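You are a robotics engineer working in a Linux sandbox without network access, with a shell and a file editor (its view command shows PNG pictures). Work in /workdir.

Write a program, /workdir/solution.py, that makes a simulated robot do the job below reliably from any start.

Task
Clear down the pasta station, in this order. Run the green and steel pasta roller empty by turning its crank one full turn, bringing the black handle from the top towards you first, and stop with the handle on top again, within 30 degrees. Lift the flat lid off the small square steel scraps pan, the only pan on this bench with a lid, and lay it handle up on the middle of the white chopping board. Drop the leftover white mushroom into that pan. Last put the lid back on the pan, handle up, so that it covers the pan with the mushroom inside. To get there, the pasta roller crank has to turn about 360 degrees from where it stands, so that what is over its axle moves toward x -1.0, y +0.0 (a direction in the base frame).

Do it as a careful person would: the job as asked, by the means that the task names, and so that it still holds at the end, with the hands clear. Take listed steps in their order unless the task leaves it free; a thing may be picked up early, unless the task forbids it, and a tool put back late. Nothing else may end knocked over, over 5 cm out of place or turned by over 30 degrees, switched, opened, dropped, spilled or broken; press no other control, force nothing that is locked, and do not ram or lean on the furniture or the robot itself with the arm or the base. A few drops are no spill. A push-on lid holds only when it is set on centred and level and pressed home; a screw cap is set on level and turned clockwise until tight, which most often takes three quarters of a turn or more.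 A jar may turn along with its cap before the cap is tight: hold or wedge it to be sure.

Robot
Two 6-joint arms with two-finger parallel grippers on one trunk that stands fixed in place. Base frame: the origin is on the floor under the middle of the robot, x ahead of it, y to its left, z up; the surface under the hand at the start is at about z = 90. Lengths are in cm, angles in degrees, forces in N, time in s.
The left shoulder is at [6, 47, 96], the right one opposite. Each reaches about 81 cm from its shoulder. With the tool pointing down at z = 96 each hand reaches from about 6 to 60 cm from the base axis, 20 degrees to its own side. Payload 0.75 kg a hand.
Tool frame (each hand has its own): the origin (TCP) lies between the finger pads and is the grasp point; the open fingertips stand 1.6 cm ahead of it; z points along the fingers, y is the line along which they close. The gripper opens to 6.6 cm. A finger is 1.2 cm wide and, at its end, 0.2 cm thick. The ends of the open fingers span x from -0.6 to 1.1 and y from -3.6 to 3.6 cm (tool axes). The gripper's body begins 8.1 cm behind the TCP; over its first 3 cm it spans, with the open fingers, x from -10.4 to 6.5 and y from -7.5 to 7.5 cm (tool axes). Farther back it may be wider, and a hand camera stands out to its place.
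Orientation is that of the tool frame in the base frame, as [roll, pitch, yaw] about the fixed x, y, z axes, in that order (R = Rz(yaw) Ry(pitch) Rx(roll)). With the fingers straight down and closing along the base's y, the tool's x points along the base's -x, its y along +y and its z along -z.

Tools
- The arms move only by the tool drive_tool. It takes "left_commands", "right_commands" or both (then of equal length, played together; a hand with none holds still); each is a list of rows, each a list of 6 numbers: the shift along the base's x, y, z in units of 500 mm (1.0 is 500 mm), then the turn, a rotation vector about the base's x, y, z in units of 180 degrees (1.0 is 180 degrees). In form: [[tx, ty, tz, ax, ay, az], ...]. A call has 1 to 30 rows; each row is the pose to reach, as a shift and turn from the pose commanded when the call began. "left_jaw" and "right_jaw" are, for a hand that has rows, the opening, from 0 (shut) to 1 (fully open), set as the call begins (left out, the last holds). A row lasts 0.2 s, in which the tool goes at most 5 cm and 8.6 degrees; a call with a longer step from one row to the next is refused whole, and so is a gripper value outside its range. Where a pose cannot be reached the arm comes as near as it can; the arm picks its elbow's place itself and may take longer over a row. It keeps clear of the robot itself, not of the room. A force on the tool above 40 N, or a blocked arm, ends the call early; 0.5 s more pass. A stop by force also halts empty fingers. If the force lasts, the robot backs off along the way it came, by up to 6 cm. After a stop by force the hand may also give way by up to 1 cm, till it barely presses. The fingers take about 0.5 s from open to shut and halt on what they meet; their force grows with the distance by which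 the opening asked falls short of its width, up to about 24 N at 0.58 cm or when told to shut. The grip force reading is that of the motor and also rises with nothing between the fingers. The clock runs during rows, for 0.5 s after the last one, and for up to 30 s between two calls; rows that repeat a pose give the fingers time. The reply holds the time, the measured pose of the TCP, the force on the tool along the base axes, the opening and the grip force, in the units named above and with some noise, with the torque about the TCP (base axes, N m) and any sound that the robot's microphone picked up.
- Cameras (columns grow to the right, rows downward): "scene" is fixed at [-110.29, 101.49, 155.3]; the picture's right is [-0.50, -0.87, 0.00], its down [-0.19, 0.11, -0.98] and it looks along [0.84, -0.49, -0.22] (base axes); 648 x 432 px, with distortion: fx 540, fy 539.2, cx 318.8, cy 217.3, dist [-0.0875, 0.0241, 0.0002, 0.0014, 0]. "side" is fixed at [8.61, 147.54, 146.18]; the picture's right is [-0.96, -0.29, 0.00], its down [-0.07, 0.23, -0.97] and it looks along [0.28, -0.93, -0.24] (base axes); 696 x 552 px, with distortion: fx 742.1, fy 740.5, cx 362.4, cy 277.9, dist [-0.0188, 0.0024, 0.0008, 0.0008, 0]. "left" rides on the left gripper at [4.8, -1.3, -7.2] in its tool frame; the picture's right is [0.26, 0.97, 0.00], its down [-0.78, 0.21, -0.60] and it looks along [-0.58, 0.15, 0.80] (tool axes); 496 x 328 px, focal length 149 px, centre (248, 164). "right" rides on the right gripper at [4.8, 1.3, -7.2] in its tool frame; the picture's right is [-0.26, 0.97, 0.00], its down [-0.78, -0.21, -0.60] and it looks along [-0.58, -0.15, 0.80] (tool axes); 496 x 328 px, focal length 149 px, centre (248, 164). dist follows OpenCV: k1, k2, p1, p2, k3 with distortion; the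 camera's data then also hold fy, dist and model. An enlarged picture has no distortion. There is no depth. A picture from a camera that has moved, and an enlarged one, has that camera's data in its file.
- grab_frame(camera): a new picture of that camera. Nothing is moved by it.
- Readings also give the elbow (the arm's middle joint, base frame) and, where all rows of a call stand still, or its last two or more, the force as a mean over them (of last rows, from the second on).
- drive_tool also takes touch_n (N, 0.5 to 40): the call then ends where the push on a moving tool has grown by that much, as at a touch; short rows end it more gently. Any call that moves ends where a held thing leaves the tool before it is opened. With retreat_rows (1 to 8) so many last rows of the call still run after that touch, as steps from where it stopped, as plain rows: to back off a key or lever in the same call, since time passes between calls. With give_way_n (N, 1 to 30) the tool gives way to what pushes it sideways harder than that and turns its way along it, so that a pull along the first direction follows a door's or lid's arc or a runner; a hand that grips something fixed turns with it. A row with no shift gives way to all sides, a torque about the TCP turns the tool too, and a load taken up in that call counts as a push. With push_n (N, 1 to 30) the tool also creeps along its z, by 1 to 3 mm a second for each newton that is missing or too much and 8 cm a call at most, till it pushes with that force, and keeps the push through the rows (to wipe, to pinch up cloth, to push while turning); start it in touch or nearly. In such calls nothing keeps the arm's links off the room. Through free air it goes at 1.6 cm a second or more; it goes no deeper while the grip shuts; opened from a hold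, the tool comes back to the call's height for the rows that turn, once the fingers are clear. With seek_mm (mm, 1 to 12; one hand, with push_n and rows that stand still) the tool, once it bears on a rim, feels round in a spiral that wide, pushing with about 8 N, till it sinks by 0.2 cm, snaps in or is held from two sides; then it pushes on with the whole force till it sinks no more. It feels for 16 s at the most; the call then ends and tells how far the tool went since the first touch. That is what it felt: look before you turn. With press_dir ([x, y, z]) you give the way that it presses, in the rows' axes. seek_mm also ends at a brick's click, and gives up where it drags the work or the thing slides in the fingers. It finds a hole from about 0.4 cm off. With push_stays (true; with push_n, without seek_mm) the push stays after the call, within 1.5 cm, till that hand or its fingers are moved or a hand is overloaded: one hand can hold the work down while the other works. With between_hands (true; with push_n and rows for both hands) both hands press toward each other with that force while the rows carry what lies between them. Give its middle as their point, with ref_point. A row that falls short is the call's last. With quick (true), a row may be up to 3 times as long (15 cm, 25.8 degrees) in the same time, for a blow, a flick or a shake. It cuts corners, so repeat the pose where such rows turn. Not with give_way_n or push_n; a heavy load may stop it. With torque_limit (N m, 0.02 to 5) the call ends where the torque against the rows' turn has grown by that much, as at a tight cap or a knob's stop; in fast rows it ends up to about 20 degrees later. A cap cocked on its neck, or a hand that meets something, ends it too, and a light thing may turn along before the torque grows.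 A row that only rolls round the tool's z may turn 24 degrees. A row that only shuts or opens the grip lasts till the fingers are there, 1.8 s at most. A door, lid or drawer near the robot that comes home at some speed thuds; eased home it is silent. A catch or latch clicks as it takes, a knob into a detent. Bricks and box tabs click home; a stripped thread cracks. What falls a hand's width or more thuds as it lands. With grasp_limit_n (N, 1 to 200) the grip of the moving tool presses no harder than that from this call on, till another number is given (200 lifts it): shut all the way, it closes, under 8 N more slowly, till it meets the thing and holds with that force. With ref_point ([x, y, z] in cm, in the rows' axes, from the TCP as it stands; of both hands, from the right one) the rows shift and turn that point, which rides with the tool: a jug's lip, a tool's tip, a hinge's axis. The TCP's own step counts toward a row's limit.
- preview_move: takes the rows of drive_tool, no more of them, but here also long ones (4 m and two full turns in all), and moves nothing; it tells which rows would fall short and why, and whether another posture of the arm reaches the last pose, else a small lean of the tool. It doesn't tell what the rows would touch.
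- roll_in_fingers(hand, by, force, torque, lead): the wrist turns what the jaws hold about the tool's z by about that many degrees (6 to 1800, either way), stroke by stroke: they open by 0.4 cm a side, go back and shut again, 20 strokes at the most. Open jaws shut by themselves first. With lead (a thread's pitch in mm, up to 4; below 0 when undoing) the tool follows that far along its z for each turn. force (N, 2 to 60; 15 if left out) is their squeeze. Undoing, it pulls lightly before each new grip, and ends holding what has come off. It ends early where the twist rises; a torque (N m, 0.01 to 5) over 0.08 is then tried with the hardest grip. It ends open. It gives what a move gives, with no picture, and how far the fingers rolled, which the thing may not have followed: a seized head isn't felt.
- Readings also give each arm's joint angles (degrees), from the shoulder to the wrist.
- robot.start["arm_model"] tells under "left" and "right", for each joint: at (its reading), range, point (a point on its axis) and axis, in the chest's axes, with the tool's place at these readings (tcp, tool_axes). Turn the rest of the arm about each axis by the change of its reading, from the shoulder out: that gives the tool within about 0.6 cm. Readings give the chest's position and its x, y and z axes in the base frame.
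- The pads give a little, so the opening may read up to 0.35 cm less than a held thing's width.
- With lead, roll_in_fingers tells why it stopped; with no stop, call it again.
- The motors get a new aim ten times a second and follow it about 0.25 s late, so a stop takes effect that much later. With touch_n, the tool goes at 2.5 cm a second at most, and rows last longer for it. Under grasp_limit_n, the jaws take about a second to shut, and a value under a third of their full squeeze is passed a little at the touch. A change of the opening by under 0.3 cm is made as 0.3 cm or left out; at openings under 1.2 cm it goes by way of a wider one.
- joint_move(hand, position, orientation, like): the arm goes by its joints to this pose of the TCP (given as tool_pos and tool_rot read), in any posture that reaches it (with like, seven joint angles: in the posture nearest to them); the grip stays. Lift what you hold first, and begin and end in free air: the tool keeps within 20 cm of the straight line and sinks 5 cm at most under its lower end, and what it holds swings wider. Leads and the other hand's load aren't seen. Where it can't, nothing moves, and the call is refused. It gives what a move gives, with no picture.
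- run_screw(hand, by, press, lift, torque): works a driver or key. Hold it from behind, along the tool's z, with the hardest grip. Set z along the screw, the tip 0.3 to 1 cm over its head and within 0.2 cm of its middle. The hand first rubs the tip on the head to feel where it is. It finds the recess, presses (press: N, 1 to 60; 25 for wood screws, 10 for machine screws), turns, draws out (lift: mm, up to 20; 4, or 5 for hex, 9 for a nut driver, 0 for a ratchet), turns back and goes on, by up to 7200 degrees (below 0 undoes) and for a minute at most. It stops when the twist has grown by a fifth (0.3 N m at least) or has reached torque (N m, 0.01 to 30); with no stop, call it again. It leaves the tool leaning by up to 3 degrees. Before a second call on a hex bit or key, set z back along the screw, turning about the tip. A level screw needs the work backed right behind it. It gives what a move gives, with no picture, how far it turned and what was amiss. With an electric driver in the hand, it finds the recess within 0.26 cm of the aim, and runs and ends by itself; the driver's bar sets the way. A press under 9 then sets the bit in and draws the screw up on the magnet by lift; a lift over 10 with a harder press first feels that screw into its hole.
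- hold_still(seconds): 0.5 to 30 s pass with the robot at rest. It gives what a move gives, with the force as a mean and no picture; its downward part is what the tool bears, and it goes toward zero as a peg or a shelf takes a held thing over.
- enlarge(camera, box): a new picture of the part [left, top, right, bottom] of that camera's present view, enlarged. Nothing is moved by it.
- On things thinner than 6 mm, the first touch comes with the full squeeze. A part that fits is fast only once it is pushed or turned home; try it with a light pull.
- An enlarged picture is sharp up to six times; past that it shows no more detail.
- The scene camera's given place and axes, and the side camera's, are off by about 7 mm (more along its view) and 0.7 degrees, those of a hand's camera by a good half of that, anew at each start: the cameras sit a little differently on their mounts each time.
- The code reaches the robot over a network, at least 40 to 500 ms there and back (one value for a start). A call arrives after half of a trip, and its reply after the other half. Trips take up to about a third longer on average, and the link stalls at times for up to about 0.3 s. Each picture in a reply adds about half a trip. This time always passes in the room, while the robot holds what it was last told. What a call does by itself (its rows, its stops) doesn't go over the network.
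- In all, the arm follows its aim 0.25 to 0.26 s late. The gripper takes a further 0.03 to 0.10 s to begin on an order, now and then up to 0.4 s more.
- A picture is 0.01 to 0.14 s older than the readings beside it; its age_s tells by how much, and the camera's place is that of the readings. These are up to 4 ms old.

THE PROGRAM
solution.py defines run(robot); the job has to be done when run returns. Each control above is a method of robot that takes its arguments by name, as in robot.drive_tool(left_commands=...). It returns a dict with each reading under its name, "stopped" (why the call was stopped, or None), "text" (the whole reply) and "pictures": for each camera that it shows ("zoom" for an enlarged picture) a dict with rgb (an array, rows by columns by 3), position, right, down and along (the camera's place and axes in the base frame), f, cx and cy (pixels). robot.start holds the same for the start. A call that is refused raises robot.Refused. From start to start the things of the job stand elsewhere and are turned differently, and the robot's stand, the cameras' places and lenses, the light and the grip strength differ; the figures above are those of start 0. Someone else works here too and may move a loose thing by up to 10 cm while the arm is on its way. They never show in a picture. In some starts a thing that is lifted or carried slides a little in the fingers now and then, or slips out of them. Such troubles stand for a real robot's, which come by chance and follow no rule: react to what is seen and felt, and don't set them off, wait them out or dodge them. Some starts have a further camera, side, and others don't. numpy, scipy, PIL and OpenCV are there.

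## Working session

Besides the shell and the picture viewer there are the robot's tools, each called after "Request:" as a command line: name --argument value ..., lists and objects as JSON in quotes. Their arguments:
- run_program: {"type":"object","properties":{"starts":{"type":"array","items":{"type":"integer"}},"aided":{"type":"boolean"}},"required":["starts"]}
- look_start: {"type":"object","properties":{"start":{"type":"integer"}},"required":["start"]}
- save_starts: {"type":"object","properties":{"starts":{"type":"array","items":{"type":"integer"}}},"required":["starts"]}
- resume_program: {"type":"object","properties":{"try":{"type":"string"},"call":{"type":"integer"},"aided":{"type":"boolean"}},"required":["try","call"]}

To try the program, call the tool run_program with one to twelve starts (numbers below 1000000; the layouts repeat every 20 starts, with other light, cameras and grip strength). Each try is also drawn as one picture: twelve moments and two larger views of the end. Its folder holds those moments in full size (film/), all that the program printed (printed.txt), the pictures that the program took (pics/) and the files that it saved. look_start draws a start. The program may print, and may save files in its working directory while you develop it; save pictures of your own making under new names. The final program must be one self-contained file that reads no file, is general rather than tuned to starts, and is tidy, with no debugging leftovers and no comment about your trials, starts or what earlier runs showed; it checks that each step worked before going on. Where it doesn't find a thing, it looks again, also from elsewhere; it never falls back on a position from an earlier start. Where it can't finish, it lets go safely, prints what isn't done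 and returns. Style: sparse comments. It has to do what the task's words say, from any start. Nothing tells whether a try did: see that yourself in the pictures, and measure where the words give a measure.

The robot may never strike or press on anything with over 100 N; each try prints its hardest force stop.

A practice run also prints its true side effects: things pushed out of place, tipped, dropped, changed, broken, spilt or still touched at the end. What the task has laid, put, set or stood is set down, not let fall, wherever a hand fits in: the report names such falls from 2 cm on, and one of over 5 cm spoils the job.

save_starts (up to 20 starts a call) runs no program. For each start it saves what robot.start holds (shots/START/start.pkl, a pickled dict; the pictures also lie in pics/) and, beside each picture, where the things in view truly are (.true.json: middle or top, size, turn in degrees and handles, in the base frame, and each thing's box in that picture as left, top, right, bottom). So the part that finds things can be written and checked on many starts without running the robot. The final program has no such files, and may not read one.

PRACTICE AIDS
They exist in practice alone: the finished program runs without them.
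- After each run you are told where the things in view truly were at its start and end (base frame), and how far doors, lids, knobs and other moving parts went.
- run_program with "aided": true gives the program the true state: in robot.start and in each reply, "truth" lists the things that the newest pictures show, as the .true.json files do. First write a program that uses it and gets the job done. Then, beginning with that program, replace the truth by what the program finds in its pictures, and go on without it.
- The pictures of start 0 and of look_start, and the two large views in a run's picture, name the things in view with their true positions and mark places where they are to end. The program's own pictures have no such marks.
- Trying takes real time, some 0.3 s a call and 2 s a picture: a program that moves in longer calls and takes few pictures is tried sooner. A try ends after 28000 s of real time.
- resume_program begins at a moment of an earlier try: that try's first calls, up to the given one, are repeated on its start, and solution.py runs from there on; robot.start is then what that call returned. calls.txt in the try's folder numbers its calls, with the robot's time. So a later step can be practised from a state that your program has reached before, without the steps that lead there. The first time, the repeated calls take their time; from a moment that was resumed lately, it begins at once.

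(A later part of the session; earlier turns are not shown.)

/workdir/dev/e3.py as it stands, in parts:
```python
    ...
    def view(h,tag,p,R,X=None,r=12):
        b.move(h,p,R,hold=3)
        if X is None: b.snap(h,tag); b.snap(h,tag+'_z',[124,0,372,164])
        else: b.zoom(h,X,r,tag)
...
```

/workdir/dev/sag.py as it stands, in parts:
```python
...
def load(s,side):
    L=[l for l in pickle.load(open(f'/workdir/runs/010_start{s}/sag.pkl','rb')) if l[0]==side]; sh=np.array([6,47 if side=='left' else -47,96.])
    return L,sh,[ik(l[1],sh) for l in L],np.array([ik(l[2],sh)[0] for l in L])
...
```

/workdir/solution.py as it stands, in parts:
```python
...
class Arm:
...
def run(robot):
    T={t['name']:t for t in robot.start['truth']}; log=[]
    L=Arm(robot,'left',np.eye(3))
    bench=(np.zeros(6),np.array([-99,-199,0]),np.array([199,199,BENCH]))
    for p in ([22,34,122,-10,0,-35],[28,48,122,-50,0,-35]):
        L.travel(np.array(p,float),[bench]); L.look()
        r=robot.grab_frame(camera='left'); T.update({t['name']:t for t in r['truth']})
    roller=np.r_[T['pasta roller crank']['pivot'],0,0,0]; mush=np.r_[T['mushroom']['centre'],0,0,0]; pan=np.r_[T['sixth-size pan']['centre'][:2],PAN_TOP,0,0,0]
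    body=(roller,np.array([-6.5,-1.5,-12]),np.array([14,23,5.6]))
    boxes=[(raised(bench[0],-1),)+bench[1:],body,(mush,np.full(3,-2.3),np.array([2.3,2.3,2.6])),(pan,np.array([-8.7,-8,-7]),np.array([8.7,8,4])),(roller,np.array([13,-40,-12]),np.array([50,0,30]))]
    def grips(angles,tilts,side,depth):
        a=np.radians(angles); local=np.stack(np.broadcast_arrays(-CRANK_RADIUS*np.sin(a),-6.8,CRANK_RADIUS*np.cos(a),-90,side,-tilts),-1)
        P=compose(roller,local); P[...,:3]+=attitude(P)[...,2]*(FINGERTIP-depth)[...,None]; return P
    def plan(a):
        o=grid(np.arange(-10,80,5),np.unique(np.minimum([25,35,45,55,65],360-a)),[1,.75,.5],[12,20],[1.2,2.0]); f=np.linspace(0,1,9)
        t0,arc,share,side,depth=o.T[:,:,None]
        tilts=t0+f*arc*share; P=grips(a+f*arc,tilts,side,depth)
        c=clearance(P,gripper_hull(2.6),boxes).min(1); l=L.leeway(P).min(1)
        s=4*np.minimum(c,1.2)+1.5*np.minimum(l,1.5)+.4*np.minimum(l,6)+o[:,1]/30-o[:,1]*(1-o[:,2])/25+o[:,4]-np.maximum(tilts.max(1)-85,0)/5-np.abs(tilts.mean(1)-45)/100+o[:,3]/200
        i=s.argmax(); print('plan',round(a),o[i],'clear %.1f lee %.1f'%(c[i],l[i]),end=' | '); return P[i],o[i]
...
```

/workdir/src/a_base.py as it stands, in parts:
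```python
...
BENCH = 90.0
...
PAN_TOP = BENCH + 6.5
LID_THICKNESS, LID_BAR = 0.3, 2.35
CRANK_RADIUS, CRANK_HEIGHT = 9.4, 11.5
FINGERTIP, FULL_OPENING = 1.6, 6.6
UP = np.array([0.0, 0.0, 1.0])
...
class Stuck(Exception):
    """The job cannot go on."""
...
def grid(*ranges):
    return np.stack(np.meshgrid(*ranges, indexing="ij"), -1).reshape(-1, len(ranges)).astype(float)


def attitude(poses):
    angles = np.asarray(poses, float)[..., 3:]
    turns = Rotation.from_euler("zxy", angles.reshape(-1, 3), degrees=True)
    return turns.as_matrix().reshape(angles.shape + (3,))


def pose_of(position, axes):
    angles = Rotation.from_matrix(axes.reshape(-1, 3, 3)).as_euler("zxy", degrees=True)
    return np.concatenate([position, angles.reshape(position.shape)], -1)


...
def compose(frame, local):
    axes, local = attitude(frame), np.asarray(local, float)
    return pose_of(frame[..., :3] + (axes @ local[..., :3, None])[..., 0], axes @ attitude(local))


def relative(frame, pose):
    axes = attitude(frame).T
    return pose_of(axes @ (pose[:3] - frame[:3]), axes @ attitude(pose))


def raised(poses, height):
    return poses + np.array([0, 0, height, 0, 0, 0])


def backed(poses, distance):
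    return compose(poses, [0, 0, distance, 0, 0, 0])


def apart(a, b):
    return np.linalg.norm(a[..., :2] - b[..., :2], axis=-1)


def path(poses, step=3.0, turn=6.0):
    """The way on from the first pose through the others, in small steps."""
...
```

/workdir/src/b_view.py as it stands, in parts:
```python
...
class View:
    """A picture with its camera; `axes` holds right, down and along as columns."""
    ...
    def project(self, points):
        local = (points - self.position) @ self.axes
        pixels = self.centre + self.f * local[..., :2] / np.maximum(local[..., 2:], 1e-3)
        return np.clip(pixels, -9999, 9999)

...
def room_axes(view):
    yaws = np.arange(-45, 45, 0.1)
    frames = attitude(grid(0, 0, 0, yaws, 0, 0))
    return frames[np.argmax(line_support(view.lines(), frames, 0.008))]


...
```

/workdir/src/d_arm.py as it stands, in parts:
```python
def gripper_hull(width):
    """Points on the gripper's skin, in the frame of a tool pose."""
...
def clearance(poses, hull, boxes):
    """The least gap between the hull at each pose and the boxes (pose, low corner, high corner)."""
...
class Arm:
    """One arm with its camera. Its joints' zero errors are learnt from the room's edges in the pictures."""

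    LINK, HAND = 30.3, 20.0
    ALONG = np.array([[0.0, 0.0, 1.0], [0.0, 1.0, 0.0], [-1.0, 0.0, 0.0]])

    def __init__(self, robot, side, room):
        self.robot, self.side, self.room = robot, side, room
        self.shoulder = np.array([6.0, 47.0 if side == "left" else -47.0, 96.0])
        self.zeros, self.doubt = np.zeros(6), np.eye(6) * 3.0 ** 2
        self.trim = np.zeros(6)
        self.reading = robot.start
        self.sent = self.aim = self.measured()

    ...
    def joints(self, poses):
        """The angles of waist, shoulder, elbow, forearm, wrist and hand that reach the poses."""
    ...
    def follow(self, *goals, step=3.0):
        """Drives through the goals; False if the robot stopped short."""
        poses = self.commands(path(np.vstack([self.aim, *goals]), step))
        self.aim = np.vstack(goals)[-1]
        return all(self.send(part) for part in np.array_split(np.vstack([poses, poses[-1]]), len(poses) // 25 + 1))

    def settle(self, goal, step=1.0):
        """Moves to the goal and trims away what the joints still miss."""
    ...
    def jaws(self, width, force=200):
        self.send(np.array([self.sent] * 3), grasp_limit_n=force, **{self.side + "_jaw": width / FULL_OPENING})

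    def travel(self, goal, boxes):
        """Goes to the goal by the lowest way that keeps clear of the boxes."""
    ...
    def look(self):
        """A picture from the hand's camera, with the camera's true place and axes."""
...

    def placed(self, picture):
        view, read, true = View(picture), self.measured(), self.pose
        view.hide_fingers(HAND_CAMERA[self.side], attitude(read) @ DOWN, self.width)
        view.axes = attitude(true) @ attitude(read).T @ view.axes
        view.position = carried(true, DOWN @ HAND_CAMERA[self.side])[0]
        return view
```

```bash
cd /workdir
cd src && cat > mk.sh <<'E'
#!/bin/bash
cd /workdir/src; cat a_base.py b_view.py c_things.py d_arm.py e_job.py "$@" > ../solution.py; python3 -m py_compile ../solution.py
E
chmod +x mk.sh; echo > c_things.py; cat > e_job.py <<'E'
# The room that each thing takes, as boxes in its own frame.
EXTENTS = {
    "roller": [([-6.5, -1.5, -12], [14, 23, 5.6]), ([13, -40, -12], [50, 0, 30])],
    "crank": [([-1.1, -8.5, 8.3], [1.1, 0, 10.5]), ([-0.7, -1.9, 0], [0.7, 0, 10])],
    "pan": [([-8, -7.3, -7], [8, 7.3, 0])],
    "lid": [([-8.7, -8, -0.3], [8.7, 8, 0]), ([-2.9, -0.4, 0], [2.9, 0.4, 2.8])],
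    "board": [([-13, -18, -1.2], [13, 18, 0])],
    "mushroom": [([-2.3, -2.3, 0], [2.3, 2.3, 3.1])],
}
PAN_WALLS = [([-8, -7.3, -7], [-6.6, 7.3, 0]), ([6.6, -7.3, -7], [8, 7.3, 0]),
             ([-8, -7.3, -7], [8, -5.9, 0]), ([-8, 5.9, -7], [8, 7.3, 0])]
# Places to look from: x, y, z, heading, lean. The first is where the hand waits.
LOOKOUTS = {
    "left": [(22, 34, 122, -10, 35), (26, 26, 120, -20, 18), (30, 48, 122, -10, 25), (40, 30, 122, -60, 20)],
    "right": [(24, -27, 122, 25, 35), (32, -17, 122, 35, 25), (30, -20, 122, 0, 15)],
}
CARRY_HEIGHT = PAN_TOP + 2.5


def level(height):
    return np.zeros(6), [-200, -200, 0], [200, 200, height]


def leaning(x, y, z, heading, lean):
    return compose(np.array([x, y, z, heading, 0, 0], float), [0, 0, 0, 0, 0, -lean])


def lid_holds():
    """The ways to hold the lid's handle, as tool poses in the lid's frame, and how awkward each is."""
    roll, lean = grid(np.arange(-30, 31, 10), np.arange(10, 56, 9)).T
    axes = Rotation.from_euler("XY", np.c_[roll, -lean], degrees=True).as_matrix()
    holds = backed(pose_of(np.tile([0, 0, LID_BAR], (len(axes), 1)), axes), FINGERTIP - 1.3)
    fits = clearance(raised(holds, 50), gripper_hull(3.0), [level(50)]) > 0.4
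    return holds[fits], (np.abs(roll) / 14 + np.abs(lean - 30) / 25)[fits]


class Job:
    def __init__(self, robot):
        room = room_axes(View(robot.start["pictures"]["scene"]))
        self.arms = self.left, self.right = Arm(robot, "left", room), Arm(robot, "right", room)
        self.at = {}

    def boxes(self, *left_out):
        return [level(BENCH - 1)] + [(pose, *box) for name, pose in self.at.items() if name not in left_out
                                     for box in EXTENTS[name]]

    def other(self, arm):
        return self.right if arm is self.left else self.left

    def wait(self, arm):
        arm.travel(leaning(*LOOKOUTS[arm.side][0]), self.boxes())

    def bring(self, arm, goal):
        """Takes one hand to the goal, with the other out of its way."""
        self.wait(self.other(arm))
        arm.travel(goal, self.boxes())

    def sight(self, arm, name):
        """Looks for a thing from where the hand is, and notes its place if it shows."""
        pose = spot(arm, name, self.at)
        if pose is not None:
            self.at[name] = pose
        return pose is not None

    def find(self, name, first):
        for arm in (first, self.other(first)):
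            for lookout in LOOKOUTS[arm.side]:
                self.bring(arm, leaning(*lookout))
                if self.sight(arm, name):
                    return
        raise Stuck(f"the {name} is nowhere to be seen")

    def approach(self, name, plan, distances):
        """Closes in on a thing, looking again on the way; plan() gives the arm and its grip."""
        for _ in range(5):
            arm, grip = plan()
            planned = self.at[name]
            hold = relative(planned, grip)
            for distance in distances:
                goal = backed(compose(self.at[name], hold), distance)
                if distance == distances[0]:
                    self.bring(arm, goal)
                else:
                    arm.settle(goal, 2.0)
                if not self.sight(arm, name):
                    self.find(name, arm)
                    break
                if np.abs((self.at[name] - planned) / [2.5, 2.5, 1.5, 20, 12, 12]).max() > 1:
                    break
            else:
                return arm, hold
        raise Stuck(f"the {name} does not stay in sight")

    def survey(self):
        self.wait(self.left)
        for name in ("roller", "lid", "mushroom"):
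            self.find(name, self.left)
        self.find("board", self.right)
        self.at["crank"] = self.at["roller"]
        self.at["pan"] = raised(self.at["lid"], -LID_THICKNESS)

    def crank_stroke(self, angle):
        """The best next stroke. The handle does not spin, so the hand turns along with it."""
        options = grid(np.arange(-10, 80, 5), np.minimum([25, 35, 45, 55, 65], 360 - angle),
                       [1, 0.75, 0.5], [12, 20], [1.2, 2.0])
        lean, arc, share, side, depth = options.T
        progress = np.linspace(0, 1, 9)[:, None]
        turned, leans = np.radians(angle + progress * arc), lean + progress * arc * share
        poses = compose(self.at["roller"], np.stack(np.broadcast_arrays(
            -CRANK_RADIUS * np.sin(turned), -6.8, CRANK_RADIUS * np.cos(turned), -90, side, -leans), -1))
        poses[..., :3] += attitude(poses)[..., 2] * (FINGERTIP - depth)[:, None]
        hull = gripper_hull(2.6)
        gap = np.minimum(clearance(poses, hull, self.boxes("crank")),
                         clearance(poses, hull[hull[:, 2] > 4], [level(BENCH + 3)])).min(0)
        leeway = self.left.leeway(poses).min(0)
        merit = 4 * np.minimum(gap, 1.2) + 1.5 * np.minimum(leeway, 1.5) + 0.4 * np.minimum(leeway, 6)
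        merit += arc / 30 - arc * (1 - share) / 25 + depth + side / 200 - np.maximum(leans[-1] - 85, 0) / 5
        best = np.argmax(merit - np.abs(leans[4] - 45) / 100)
        return poses[:, best], depth[best]

    def see_crank(self, near):
        """The crank's angle, as seen from just off its handle."""
        self.bring(self.left, backed(self.crank_stroke(min(near, 359))[0][0], 12))
        angle = crank_angle(self.left, self.at["roller"], near)
        if angle is None:
            raise Stuck("the crank's handle is nowhere to be seen")
        self.at["crank"] = compose(self.at["roller"], [0, 0, 0, 0, 0, -angle])
        return angle

    def turn_crank(self):
        arm, angle = self.left, 0.0
        self.approach("roller", lambda: (arm, self.crank_stroke(0.0)[0][0]), (14, 7))
        for _ in range(30):
            stroke, depth = self.crank_stroke(angle)
            way, boxes = path([arm.aim, stroke[0]]), self.boxes("crank")
            arm.jaws(max([3.4] + [w for w in (4.5, 5.5) if clearance(way, gripper_hull(w), boxes).min() > 1.2]))
            arm.settle(stroke[0], 2.0)
            arm.jaws(0)
            if arm.width > 1.3:
                arm.follow(stroke)
            held = arm.width > 1.3
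            if held:
                x, _, z = relative(self.at["roller"], backed(arm.pose, depth - FINGERTIP))[:3]
                angle += wrapped(np.degrees(np.arctan2(-x, z)) - angle, 360)
                self.at["crank"] = compose(self.at["roller"], [0, 0, 0, 0, 0, -angle])
                arm.follow(arm.pose)
            if not held or angle > 352:
                arm.jaws(4.5)
                arm.follow(backed(arm.aim, 8))
                arm.jaws(FULL_OPENING)
                angle = self.see_crank(angle)
                if abs(angle - 360) < 15:
                    return
        raise Stuck("the crank does not come round")

    def lid_route(self, goals):
        """The arm, hold, and the lid's start and end for the next carry towards one of the goals.

        Where no arm reaches both ends with ease, the lid changes hands on the board."""
        holds, awkward = lid_holds()
        rests = compose(self.at["board"], grid([-4, 0], [-11, -8, -5, 5, 8, 11], LID_THICKNESS, range(0, 180, 15), 0, 0))
        rim = grid([-8.7, -4, 0, 4, 8.7], [-8, -4, 0, 4, 8], 2)
        rests = rests[clearance(rests, rim, self.boxes("lid", "board")[1:]) > 3]
        places = np.vstack([self.at["lid"], rests, goals])
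        both_ways = np.array([places, compose(places, [0, 0, 0, 180, 0, 0])])
        grips = compose(both_ways[:, :, None], holds)
        lifted = grips + (CARRY_HEIGHT - places[:, 2])[:, None, None] * np.r_[UP, 0, 0, 0]
        cramped = np.minimum(clearance(grips, gripper_hull(3.0), self.boxes("lid", "board", "mushroom")[1:]) - 1.2, 0)
        leeway = np.array([np.minimum(arm.leeway(grips), arm.leeway(lifted)) for arm in self.arms])
        ease = np.minimum(leeway, 6) + 2 * np.minimum(leeway, 1) + 4 * cramped - awkward
        best = ease.max(1)
        first = np.minimum(best[:, :1], best)
        onward = np.minimum(best[:, :, None], best[:, None, -len(goals):]).max((0, 2, 3)) - 3.0
        onward[0], onward[-len(goals):] = -np.inf, np.inf
        first = np.minimum(first, onward[:, None] + 0.01 * first) - 0.002 * apart(places, goals[0])[:, None]
        side, end, hold = np.unravel_index(first.argmax(), first.shape)
        if leeway[side, :, [0, end], hold].max(1).min() < -1.5:
            raise Stuck("the lid is out of reach")
        start, finish = (both_ways[ease[side, :, place, hold].argmax(), place] for place in (0, end))
        return self.arms[side], holds[hold], start, finish

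    def plan_lid(self, goals):
        arm, hold, self.at["lid"], self.lid_end = self.lid_route(goals)
        return arm, compose(self.at["lid"], hold)

    def move_lid(self, goals):
        """Carries the lid one leg of its way; returns the arm that did it."""
        arm, hold = self.approach("lid", lambda: self.plan_lid(goals), (13, 5))
        start, end = self.at["lid"], self.lid_end
        onto_pan = end[2] > PAN_TOP
        if onto_pan:
            watcher = self.other(arm)
            before = spot(watcher, "pan", self.at)
        arm.jaws(3.2)
        arm.settle(compose(start, hold))
        arm.jaws(0)
        over_start, over_end = start * [1, 1, 0, 1, 0, 0], end * [1, 1, 0, 1, 0, 0]
        over_start[2] = over_end[2] = max(start[2], end[2]) + 2.2
        if arm.width > 0.25 and arm.follow(compose(over_start, hold), step=1.0) and arm.width > 0.25:
            arm.follow(compose(path([over_start, over_end], 2.0, 4.0), hold))
            hold = held_lid(arm, hold) if arm.width > 0.25 else hold
            if onto_pan:
                spot(watcher, "pan", self.at)
            if arm.width > 0.25:
                arm.settle(compose(raised(end, 1.2), hold))
                arm.follow(compose(raised(end, -0.2), hold), step=0.5)
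            self.at["lid"] = end
        arm.jaws(3.2)
        arm.follow(raised(backed(arm.aim, 2), 2), backed(arm.aim, 13))
        arm.jaws(FULL_OPENING)
        if not self.sight(arm, "lid"):
            self.find("lid", arm)
        return arm

    def lid_to_board(self):
        for _ in range(7):
            middle = compose(self.at["board"], grid(0, 0, LID_THICKNESS, range(0, 180, 15), 0, 0))
            arm = self.move_lid(middle)
            if apart(self.at["lid"], middle[0]) < 4:
                self.find("board", arm)
                if apart(self.at["lid"], self.at["board"]) < 2:
                    return
        raise Stuck("the lid does not come to lie on the middle of the board")

    def plan_mushroom(self):
        headings = compose(self.at["mushroom"], grid(0, 0, 0.5, range(-180, 180, 15), 0, 0))
        leans = grid(0, 0, 0, 0, 0, [20, 0, -10, -20, -30, -40])
        grips = backed(compose(headings[:, None], leans), FINGERTIP)
        way = np.array([backed(grips, distance) for distance in (0, 4, 10)])
        gap = clearance(way, gripper_hull(FULL_OPENING), self.boxes("mushroom", "board")[1:]).min(0)
        merits = np.array([np.minimum(arm.leeway(way).min(0), 6) + 3 * np.minimum(gap, 2.5) for arm in self.arms])
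        merits -= np.abs(leans[:, 5] + 20) / 15 + np.abs(self.left.joints(grips)[..., 5]) / 90
        side, heading, lean = np.unravel_index(merits.argmax(), merits.shape)
        return self.arms[side], grips[heading, lean]

    def drop_pose(self, arm):
        """The lowest easy pose in the pan for a hand with the mushroom."""
        options = grid(0, 0, np.arange(-3.5, 2.1, 0.5), range(-165, 165, 15), range(-30, 31, 15), range(-45, 1, 15))
        poses = compose(self.at["pan"] * [1, 1, 1, 0, 0, 0], options)
        walls = [(self.at["pan"], *wall) for wall in PAN_WALLS] + self.boxes("pan", "mushroom", "board")
        gap = clearance(poses, gripper_hull(5.6), walls)
        leeway = np.minimum(arm.leeway(poses), arm.leeway(raised(poses, 7)))
        merit = 4 * np.minimum(gap, 1.5) + np.minimum(leeway, 4) + np.minimum(leeway, 1) - options[:, 2]
        return poses[np.argmax(merit - np.abs(poses - arm.aim)[:, 3:].sum(1) / 80)]

    def mushroom_to_pan(self):
        for _ in range(6):
            arm, hold = self.approach("mushroom", self.plan_mushroom, (13, 6))
            arm.settle(backed(compose(self.at["mushroom"], hold), 1.5))
            arm.settle(compose(self.at["mushroom"], hold))
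            arm.jaws(0, force=6)
            if arm.width > 2 and self.lower_into_pan(arm):
                return
            arm.jaws(FULL_OPENING)
            arm.follow(raised(arm.aim, 8))
            self.find("mushroom", arm)
        raise Stuck("the mushroom does not get into the pan")

    def lower_into_pan(self, arm):
        lifted = np.r_[arm.aim[:2], PAN_TOP + 5, arm.aim[3:]]
        arm.follow(lifted, step=1.5)
        for _ in range(3):
            if arm.width < 2:
                return False
            drop, planned = self.drop_pose(arm), self.at["pan"]
            arm.follow(np.r_[drop[:2], PAN_TOP + 6, drop[3:]], step=2.0)
            if self.sight(arm, "pan") and apart(planned, self.at["pan"]) < 3:
                break
        if arm.width < 2:
            return False
        arm.settle(self.drop_pose(arm), 1.5)
        arm.jaws(min(arm.width + 1.4, FULL_OPENING))
        arm.follow(np.r_[arm.aim[:2], PAN_TOP + 6, arm.aim[3:]], step=1.5)
        arm.jaws(FULL_OPENING)
        self.at["mushroom"] = raised(self.at["pan"], BENCH - PAN_TOP)
        self.inspect(arm, "pan", 16, 15)
        return self.sight(arm, "mushroom") and apart(self.at["mushroom"], self.at["pan"]) < 7

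    def inspect(self, arm, name, distance, lean):
        x, y, z = self.at[name][:3]
        heading = np.degrees(np.arctan2(y - arm.shoulder[1], x - arm.shoulder[0]))
        views = np.array([backed(leaning(x, y, z, heading, lean + more), distance) for more in range(0, 36, 5)])
        self.bring(arm, views[np.minimum(arm.leeway(views), 1).argmax()])
        return self.sight(arm, name)

    def lid_to_pan(self):
        for _ in range(7):
            arm = self.move_lid(raised(self.at["pan"], LID_THICKNESS)[None])
            if apart(self.at["lid"], self.at["pan"]) < 1:
                return
        raise Stuck("the lid does not come to cover the pan")

    def stand_clear(self):
        for arm in self.arms:
            arm.jaws(FULL_OPENING)
            self.wait(arm)


def run(robot):
    job = Job(robot)
    steps = [("look over the bench", job.survey), ("turn the crank", job.turn_crank),
             ("lay the lid on the board", job.lid_to_board), ("put the mushroom in the pan", job.mushroom_to_pan),
             ("cover the pan", job.lid_to_pan), ("stand clear", job.stand_clear)]
    for done, (_, step) in enumerate(steps):
        try:
            step()
        except (Stuck, robot.Refused) as trouble:
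            print(f"Not done: {'; '.join(name for name, _ in steps[done:-1])} ({trouble}).")
            return
E
cat >> a_base.py <<'E'
def wrapped(angle, period):
    return (angle + period / 2) % period - period / 2


E
cat > t_log.py <<'E'


# ---- dev: logging
import pickle, time
LOG=[]; TRUTH={}; MOVES=[]
NAMES={'roller':'pasta roller crank','lid':'sixth-size lid','pan':'sixth-size pan','board':'white prep board','mushroom':'mushroom'}
def true_pose(name):
    t=TRUTH.get(NAMES[name])
    if t is None: return None
    if name=='roller': return np.r_[t['pivot'],0,0,0]
    z={'lid':t['foot_top_z'][0]+.3,'pan':t['foot_top_z'][1],'board':t['foot_top_z'][1],'mushroom':t['foot_top_z'][0]}[name]
    return np.r_[t['centre'][:2],z,0 if name=='mushroom' else wrapped(t['yaw']-90*(name=='board'),180),0,0]
class Spy:
    def __init__(s,r): s.r=r; s.start=r.start; s.Refused=r.Refused; s.note(r.start)
    def note(s,r):
        for t in r.get('truth') or []:
            old=TRUTH.get(t['name'])
            if old and t['name'] in('mushroom','sixth-size pan','white prep board') and np.abs(np.subtract(old['centre'],t['centre'])).max()>.7: print('  *',t['name'][-8:],old['centre'],'>',t['centre'])
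            TRUTH[t['name']]=t
        if r.get('stopped'): print('  STOP',r.get('clock'),r['stopped'][:90])
        if 'heard' in r.get('text','') or 'sound' in r.get('text',''): print('  SOUND',[l for l in r['text'].split('\n') if 'heard' in l or 'sound' in l])
        return r
    def __getattr__(s,k): return lambda **kw: s.note(getattr(s.r,k)(**kw))
def keep(tag,arm,views,at,**more):
    LOG.append(dict(tag=tag,side=arm.side,views=[{**v.__dict__,'cache':{},'clear':(v.clear*255).astype(np.uint8)} for v in views],tool=arm.pose,width=arm.width,at=dict(at),true={n:true_pose(n) for n in NAMES},raw={n:TRUTH.get(k) for n,k in NAMES.items()},clock=arm.reading['clock'],**more))
_run=run
def run(robot):
    try: _run(Spy(robot))
    finally: pickle.dump(LOG,open('log.pkl','wb'))
_route=Job.lid_route
def lid_route(self,goals):
    t=time.time(); r=_route(self,goals); a=r[0]
    print('route',a.side,r[1][3:].round(),r[2].round(1)[:4],r[3].round(1)[:4],'lee %.1f %.1f'%(a.leeway(compose(r[2],r[1])),a.leeway(compose(r[3],r[1]))),'%.1fs'%(time.time()-t)); return r
Job.lid_route=lid_route
E
cat > t_truth.py <<'E'
# ---- dev: truth in place of the finders
SIZE={'roller':16,'lid':15,'pan':15,'board':26,'mushroom':7}
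def spot(arm,name,at):
    v=arm.look(); p=true_pose(name)
    if p is None: return None
    z=arm.closer(v,p[:3]+([0,6,2] if name=='roller' else 0),SIZE[name]); keep(name,arm,[v,z],at); p=true_pose(name)
    if name in at and name!='mushroom': p[3]=at[name][3]+wrapped(p[3]-at[name][3],180)
    return p
def crank_angle(arm,roller,near):
    v=arm.look(); keep('crank',arm,[v],{'roller':roller}); print('crank',round(near),TRUTH['pasta roller crank']['now']); return TRUTH['pasta roller crank']['now']
def held_lid(arm,hold):
    v=arm.look(); keep('held',arm,[v],{},hold=hold); t=TRUTH['sixth-size lid']; print('held w',arm.width,t['centre'],t['yaw'],t['tilt'],'exp',compose(arm.pose,relative(hold,np.zeros(6))).round(1)); return hold
E
python3 - <<'E'
s=open('d_arm.py').read()
s=s.replace('''    def placed(self, picture):''','''    def closer(self, view, point, radius):
        """The part of the view round a point, enlarged."""
        half = np.clip(view.f * radius / np.linalg.norm(point - view.position) / view.size[0], 0.1, 0.5) * view.size
        middle = np.clip(view.project(point), half, view.size - half)
        box = np.r_[middle - half, middle + half].tolist()
        return self.placed(self.robot.enlarge(camera=self.side, box=box)["pictures"]["zoom"])

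    def placed(self, picture):''')
s=s.replace('''        self.trim = np.zeros(6)
        ends, hull''','''        if np.allclose(goal, self.aim):
            return
        self.trim = np.zeros(6)
        ends, hull''')
open('d_arm.py','w').write(s)
E
./mk.sh t_log.py t_truth.py; cd ..; python3 - <<'E'
import pickle
exec(open('solution.py').read())
class R: start=pickle.load(open('shots/0/start.pkl','rb'))
J=Job(R); print(len(lid_holds()[0]))
for o in [(0,0),(0,-5),(5,5),(10,10),(0,10),(0,5)]:
    o=np.r_[o,0,0,0,0]; print(o[:2])
    J.at={'roller':o+[58.5,41,101.5,0,0,0],'pan':o+[48,9,96.5,0,0,0],'lid':o+[48,9,96.8,0,0,0],'board':o+[46,-20,91.2,0,0,0.]}
    for goals in (compose(J.at['board'], grid(0, 0, LID_THICKNESS, range(0, 180, 15), 0, 0)),raised(J.at['pan'],.3)[None]):
        for k in range(3):
            J.at['lid']=J.lid_route(goals)[3]
            if apart(J.at['lid'],goals[0])<.5: break
E
```

```text
28
[0 0]
route left [ -8.   6. -55.] [48.   9.  96.8  0. ] [ 42.  -12.   91.5 -75. ] lee 8.4 3.9 0.3s
route right [  0.   0. -28.] [ 42.  -12.   91.5 105. ] [ 46.  -20.   91.5   0. ] lee 9.1 14.3 0.3s
route right [  0.   0. -28.] [ 46.  -20.   91.5   0. ] [ 42.  -12.   91.5 105. ] lee 14.3 9.1 0.3s
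route left [ -8.   6. -55.] [ 42.  -12.   91.5 -75. ] [48.   9.  96.8  0. ] lee 3.9 8.4 0.3s
[ 0 -5]
route right [-15.  14. -48.] [48.   4.  96.8  0. ] [ 46.  -25.   91.5  30. ] lee 1.9 5.3 0.3s
route right [-15.  14. -48.] [ 46.  -25.   91.5  30. ] [48.   4.  96.8  0. ] lee 5.3 1.9 0.3s
[5 5]
route left [ -8.   6. -55.] [53.  14.  96.8  0. ] [ 47.   -7.   91.5 -75. ] lee 9.4 5.3 0.3s
route right [ 12. -16. -39.] [ 47.   -7.   91.5 105. ] [ 51.  -15.   91.5  15. ] lee 9.1 9.5 0.3s
route right [ 12. -16. -39.] [ 51.  -15.   91.5  15. ] [ 47.   -7.   91.5 105. ] lee 9.5 9.1 0.3s
route left [ -8.   6. -55.] [ 47.   -7.   91.5 -75. ] [53.  14.  96.8  0. ] lee 5.3 9.4 0.3s
[10 10]
route left [-15.  14. -48.] [58.  19.  96.8  0. ] [ 52.   -2.   91.5 -90. ] lee 5.6 3.2 0.3s
route right [ 15. -14. -48.] [52.  -2.  91.5 90. ] [ 56.  -10.   91.5  30. ] lee 5.6 8.1 0.3s
route right [ 15. -14. -48.] [ 56.  -10.   91.5  30. ] [ 52.   -2.   91.5 105. ] lee 8.1 2.9 0.3s
route left [ -8.   6. -55.] [ 52.   -2.   91.5 -75. ] [58.  19.  96.8  0. ] lee 5.2 9.4 0.3s
[ 0 10]
route left [ -8.   6. -55.] [48.  19.  96.8  0. ] [ 42.   -5.   91.5 -90. ] lee 16.1 8.1 0.3s
route right [  0.   0. -37.] [42.  -5.  91.5 90. ] [ 46.  -10.   91.5   0. ] lee 9.2 9.6 0.3s
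route right [  7.  -7. -46.] [ 46.  -10.   91.5   0. ] [ 42.   -2.   91.5 105. ] lee 9.6 8.5 0.3s
route left [  0.   0. -46.] [ 42.   -2.   91.5 -75. ] [48.  19.  96.8  0. ] lee 9.0 15.2 0.3s
[0 5]
route left [ -8.   6. -55.] [48.  14.  96.8  0. ] [ 42.   -7.   91.5 -90. ] lee 12.4 6.6 0.3s
route right [  0.   0. -37.] [42.  -7.  91.5 90. ] [ 46.  -15.   91.5   0. ] lee 10.4 13.3 0.3s
route right [  0.   0. -46.] [ 46.  -15.   91.5   0. ] [ 42.   -7.   91.5 105. ] lee 15.4 9.1 0.3s
route left [  0.   0. -55.] [ 42.   -7.   91.5 -75. ] [48.  14.  96.8  0. ] lee 6.4 13.8 0.3s
```

Request:
run_program --starts '[0,1,4]' --aided true

```text
start 0: the program ran to its end; ended at 617 s after 389 calls; force stops 1, the hardest at 40 N; side effects: none; picture: runs/012_start0/film.png
truly, at the start (base frame, cm): pasta roller crank middle [58.5, 36.9, 108.9], turned to 0.0 degrees (shut 0.0, open 360.0); sixth-size lid middle [48.0, 9.0, 98.1], turned 0.0 degrees; white prep board middle [46.0, -20.0, 90.6], turned 90.0 degrees; mushroom middle [50.7, 24.7, 91.5], turned 58.0 degrees; sixth-size pan middle [48.0, 9.0, 93.2], turned 0.0 degrees; pizza base middle [44.0, -50.0, 90.3], turned 0.0 degrees; ramekin of garlic oil middle [37.0, -68.0, 92.0], turned 0.0 degrees; measuring jug middle [43.0, -80.0, 97.2], turned 90.0 degrees; washed lettuce heart middle [67.2, -46.0, 92.4], turned 30.0 degrees; front pasta roll middle [54.3, 52.0, 101.5], turned to 0.0 degrees (shut 0.0, open 360.0); washed lettuce heart middle [67.3, -55.1, 92.4], turned 15.0 degrees; third-size pan middle [67.0, -55.0, 93.2], turned 90.0 degrees
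truly, at the end (base frame, cm): pasta roller crank middle [58.7, 36.9, 108.9], turned to 358.2 degrees (shut 0.0, open 360.0); sixth-size lid middle [48.2, 7.8, 98.1], turned 1.0 degrees; white prep board middle [46.0, -20.0, 90.6], turned 90.0 degrees; mushroom middle [47.8, 8.0, 91.9], turned -16.0 degrees; sixth-size pan middle [48.1, 8.9, 93.2], turned 0.0 degrees; egg middle [64.2, -21.0, 93.9], turned 40.0 degrees; egg middle [69.7, -15.5, 93.8], turned 79.0 degrees; pizza base middle [44.0, -50.0, 90.3], turned 0.0 degrees; egg tray middle [67.0, -21.0, 91.4], turned 0.0 degrees
truly, parts that move: pasta roller crank turns from 0 (shut) to 360 (open) degrees: 0 at the start, 0 to 358.2 on the way, 358.2 at the end; front pasta roll turns from 0 (shut) to 360 (open) degrees: 0 at the start, -358.2 to 0 on the way, -358.2 at the end; stand mixer speed dial turns from 0 (shut) to 120 (open) degrees: 0 at the start, 0 to 0 on the way, 0 at the end; back pasta roll turns from 0 (shut) to 360 (open) degrees: 0 at the start, 0 to 358.2 on the way, 358.2 at the end; stand mixer head turns from 0 (shut) to 50 (open) degrees: 0 at the start, 0 to 0 on the way, 0 at the end; stand mixer beater turns from 0 (shut) to 180 (open) degrees: 0 at the start, 0 to 0 on the way, 0 at the end
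  STOP 88.3 stopped in row 16 (left hand): the force on the tool passed its limit at 40 N (the reading
crank 358 358.2
route left [ -8.   6. -55.] [48.   9.  96.8  0. ] [ 42.  -12.   91.5 -75. ] lee 8.4 3.9 0.4s
held w 0.71 [41.7, -13.9, 100.8] -74.0 1 exp [ 42.  -12.   98.8 -74.8   0.7   0.5]
route right [  0.   0. -28.] [ 41.8 -14.   91.5 108. ] [ 46.  -20.   91.5   0. ] lee 9.8 14.3 0.4s
held w 0.43 [46.2, -19.7, 94.8] -180.0 0 exp [ 45.7 -20.   92.8   0.2  -0.6  -0. ]
  STOP 264.2 stopped in row 7 (left hand): the held thing left the tool; the commanded pose is now the 
  * mushroom [50.2, 23.5, 91.5] > [50.2, 22.6, 91.5]
  STOP 295.7 stopped in row 8 (left hand): the held thing left the tool; the commanded pose is now the 
  * mushroom [50.1, 22.5, 91.6] > [49.0, 23.5, 91.5]
  STOP 324.5 stopped in row 7 (left hand): the held thing left the tool; the commanded pose is now the 
  * mushroom [48.7, 23.3, 91.6] > [48.5, 23.3, 100.9]
  * mushroom [48.5, 23.3, 100.9] > [47.7, 8.3, 101.8]
  * mushroom [47.7, 8.3, 101.8] > [47.7, 8.1, 92.1]
route right [  0.   0. -28.] [ 46.3 -19.7  91.5   0. ] [ 42.  -12.   91.5 105. ] lee 13.9 9.1 0.3s
held w 0.53 [41.8, -12.2, 94.0] -74.0 1 exp [ 42.2 -12.   93.6 105.4  -0.6  -0.7]
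route left [  0.   0. -55.] [ 41.3 -12.5  91.5 -75. ] [48.   9.  96.8  0. ] lee 3.8 10.0 0.3s
held w 0.71 [46.7, 7.5, 99.5] 0.0 2 exp [48.2  8.9 99.1  1.2  1.5 -0.5]
route left [  0.   0. -46.] [46.8  7.5 96.8 -1. ] [48.   9.  96.8  0. ] lee 7.8 8.1 0.3s
held w 0.74 [49.3, 7.5, 99.9] 0.0 1 exp [47.9  8.9 98.8  0.3  1.5 -0.5]
route left [  0.   0. -55.] [49.4  7.6 96.8  0. ] [48.   9.  96.8  0. ] lee 8.1 10.0 0.3s
route left [  0.   0. -55.] [52.   6.5 96.8  0. ] [48.   9.  96.8  0. ] lee 5.8 10.0 0.3s
held w 0.74 [49.2, 7.5, 100.0] 2.0 1 exp [47.9  8.8 98.6  0.4  1.1 -0.4]
route left [  0.   0. -55.] [49.5  7.7 96.8  3. ] [48.   9.  96.8  0. ] lee 7.4 10.0 0.3s
held w 0.71 [48.1, 7.8, 99.9] 1.0 0 exp [48.   9.2 98.8  0.9  0.7 -0.4]
route left [  0.   0. -46.] [48.1  7.9 96.8  1. ] [48.   9.  96.8  0. ] lee 7.0 8.1 0.3s
held w 0.71 [48.0, 7.9, 99.9] 1.0 1 exp [48.   9.2 98.7  0.3  1.5 -0.3]
Not done: cover the pan (the lid does not come to cover the pan).

start 1: the program ran to its end; ended at 257 s after 160 calls; force stops 0; side effects: none; picture: runs/012_start1/film.png
truly, at the start (base frame, cm): pasta roller crank middle [58.5, 31.9, 108.9], turned to 0.0 degrees (shut 0.0, open 360.0); sixth-size lid middle [48.0, 4.0, 98.1], turned 0.0 degrees; white prep board middle [46.0, -25.0, 90.6], turned 90.0 degrees; mushroom middle [33.3, 22.3, 91.5], turned 82.0 degrees; sixth-size pan middle [48.0, 4.0, 93.2], turned 0.0 degrees; pizza base middle [44.0, -55.0, 90.3], turned 0.0 degrees; ramekin of garlic oil middle [37.0, -73.0, 92.0], turned 0.0 degrees; front pasta roll middle [54.3, 47.0, 101.5], turned to 0.0 degrees (shut 0.0, open 360.0); washed lettuce heart middle [67.2, -51.0, 92.4], turned 30.0 degrees
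truly, at the end (base frame, cm): pasta roller crank middle [58.2, 31.9, 108.9], turned to 362.5 degrees (shut 0.0, open 360.0); sixth-size lid middle [48.3, 3.8, 98.1], turned 2.0 degrees; white prep board middle [46.0, -25.0, 90.6], turned 90.0 degrees; mushroom middle [49.7, 2.7, 91.9], turned 77.0 degrees; sixth-size pan middle [48.0, 4.0, 93.2], turned 0.0 degrees; front pasta roll middle [54.3, 47.0, 101.5], turned to -362.5 degrees (shut 0.0, open 360.0); back pasta roll middle [58.5, 47.0, 101.5], turned to 362.5 degrees (shut 0.0, open 360.0)
truly, parts that move: pasta roller crank turns from 0 (shut) to 360 (open) degrees: 0 at the start, -0.6 to 362.5 on the way, 362.5 at the end; front pasta roll turns from 0 (shut) to 360 (open) degrees: 0 at the start, -362.5 to 0.6 on the way, -362.5 at the end; back pasta roll turns from 0 (shut) to 360 (open) degrees: 0 at the start, -0.6 to 362.5 on the way, 362.5 at the end; stand mixer speed dial turns from 0 (shut) to 120 (open) degrees: 0 at the start, 0 to 0 on the way, 0 at the end; stand mixer head turns from 0 (shut) to 50 (open) degrees: 0 at the start, 0 to 0 on the way, 0 at the end; stand mixer beater turns from 0 (shut) to 180 (open) degrees: 0 at the start, 0 to 0 on the way, 0 at the end
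crank 360 362.5
route right [-15.  14. -48.] [48.   4.  96.8  0. ] [ 46.  -25.   91.5  30. ] lee 1.9 5.3 0.3s
held w 0.66 [46.4, -25.4, 100.7] 30.0 1 exp [ 46.1 -24.8  98.7  29.6   0.    0.4]
  * mushroom [33.7, 22.5, 91.6] > [33.9, 22.4, 100.9]
  * mushroom [33.9, 22.4, 100.9] > [48.8, 3.4, 102.0]
  * mushroom [48.8, 3.4, 102.0] > [48.9, 3.6, 96.5]
  * mushroom [48.7, 3.6, 96.6] > [49.7, 2.7, 91.9]
route right [-15.  14. -48.] [ 46.4 -25.6  91.5  31. ] [48.   4.  96.8  0. ] lee 6.3 1.9 0.3s
held w 0.7 [47.8, 3.9, 99.3] 2.0 0 exp [47.6  4.1 98.8 -0.6 -0.2 -0.2]

start 4: the program ran to its end; ended at 469 s after 342 calls; force stops 0; side effects: none; picture: runs/012_start4/film.png
truly, at the start (base frame, cm): pasta roller crank middle [68.5, 46.9, 108.9], turned to 0.0 degrees (shut 0.0, open 360.0); sixth-size lid middle [58.0, 19.0, 98.1], turned 0.0 degrees; white prep board middle [56.0, -10.0, 90.6], turned 90.0 degrees; mushroom middle [55.2, 41.4, 91.5], turned 96.0 degrees; sixth-size pan middle [58.0, 19.0, 93.2], turned 0.0 degrees; ramekin of garlic oil middle [47.0, -58.0, 92.0], turned 0.0 degrees; pizza base middle [54.0, -40.0, 90.3], turned 0.0 degrees; measuring jug middle [53.0, -70.0, 97.2], turned 90.0 degrees
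truly, at the end (base frame, cm): pasta roller crank middle [68.2, 46.9, 108.9], turned to 362.0 degrees (shut 0.0, open 360.0); sixth-size lid middle [58.2, 17.8, 98.1], turned 2.0 degrees; white prep board middle [56.0, -10.0, 90.6], turned 90.0 degrees; mushroom middle [60.0, 17.6, 91.9], turned 98.0 degrees; sixth-size pan middle [58.0, 18.8, 93.2], turned 0.0 degrees; egg middle [74.2, -11.0, 93.9], turned 40.0 degrees; egg middle [79.7, -5.5, 93.8], turned 79.0 degrees; pizza base middle [54.0, -40.0, 90.3], turned 0.0 degrees; egg tray middle [77.0, -11.0, 91.4], turned 0.0 degrees; stand mixer speed dial middle [85.5, 40.3, 118.8], turned to 0.0 degrees (shut 0.0, open 120.0)
truly, parts that move: pasta roller crank turns from 0 (shut) to 360 (open) degrees: 0 at the start, -2.4 to 362 on the way, 362 at the end; front pasta roll turns from 0 (shut) to 360 (open) degrees: 0 at the start, -362 to 2.4 on the way, -362 at the end; back pasta roll turns from 0 (shut) to 360 (open) degrees: 0 at the start, -2.4 to 362 on the way, 362 at the end; stand mixer speed dial turns from 0 (shut) to 120 (open) degrees: 0 at the start, 0 to 0 on the way, 0 at the end; stand mixer head turns from 0 (shut) to 50 (open) degrees: 0 at the start, 0 to 0 on the way, 0 at the end; stand mixer beater turns from 0 (shut) to 180 (open) degrees: 0 at the start, 0 to 0 on the way, 0 at the end
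crank 359 362.0
route left [-15.  14. -48.] [58.  19.  96.8  0. ] [ 52.   -2.   91.5 -90. ] lee 5.6 3.2 0.3s
held w 0.7 [51.8, -2.9, 98.7] -89.0 1 exp [ 52.   -2.   98.5 -90.5   0.4   0. ]
route right [ 15. -14. -48.] [51.9 -2.9 91.5 93. ] [ 56.  -10.   91.5  30. ] lee 5.7 8.1 0.4s
held w 0.56 [57.1, -11.6, 94.3] -150.0 2 exp [ 55.8 -10.1  93.3  29.8  -0.5  -0.4]
  * mushroom [55.2, 41.0, 91.6] > [55.5, 41.1, 101.4]
  * mushroom [55.5, 41.1, 101.4] > [58.6, 17.6, 103.0]
  * mushroom [58.6, 17.6, 103.0] > [58.4, 17.5, 96.9]
  * mushroom [58.4, 17.6, 96.9] > [60.0, 17.6, 91.9]
route right [ 15. -14. -48.] [ 57.3 -11.5  91.5  30. ] [ 52.   -2.   91.5 105. ] lee 8.2 2.9 0.4s
held w 0.49 [51.4, -1.5, 94.5] -69.0 10 exp [ 51.7  -2.2  92.5 104.9   0.3   0.6]
route left [-15.  14. -48.] [ 51.7  -1.1  91.5 -68. ] [58.  18.9 96.8  0. ] lee 5.4 5.5 0.3s
held w 0.7 [57.3, 17.7, 100.6] 0.0 1 exp [58.  18.8 98.8  0.9  0.7  0.3]
route left [  0.   0. -46.] [57.3 17.7 96.8  0. ] [58.  18.9 96.8  0. ] lee 8.0 8.1 0.3s
held w 0.7 [58.0, 17.6, 100.2] 1.0 0 exp [57.8 18.8 98.7  0.5  0.8  0.3]
route left [  0.   0. -46.] [58.3 17.8 96.8  1. ] [58.  18.9 96.8  0. ] lee 7.1 8.1 0.3s
held w 0.7 [58.3, 17.6, 100.3] 1.0 0 exp [58.  18.8 98.9  1.1  0.6  0.2]
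route left [  0.   0. -46.] [58.4 17.8 96.8  1. ] [58.  18.9 96.8  0. ] lee 7.1 8.1 0.3s
held w 0.7 [58.1, 17.8, 100.2] 1.0 0 exp [57.9 18.9 98.9  0.8  0.8  0.2]
route left [  0.   0. -46.] [58.2 17.9 96.8  2. ] [58.  18.9 96.8  0. ] lee 7.1 8.1 0.3s
held w 0.7 [58.3, 17.8, 100.2] 2.0 0 exp [57.9 19.  99.   0.7  0.7  0.4]
route left [  0.   0. -46.] [58.6 17.8 96.8  2. ] [58.  18.9 96.8  0. ] lee 6.8 8.1 0.3s
held w 0.7 [58.1, 17.7, 100.0] 1.0 0 exp [58.  18.8 98.7  0.8  0.6  0.2]
Not done: cover the pan (the lid does not come to cover the pan).
```

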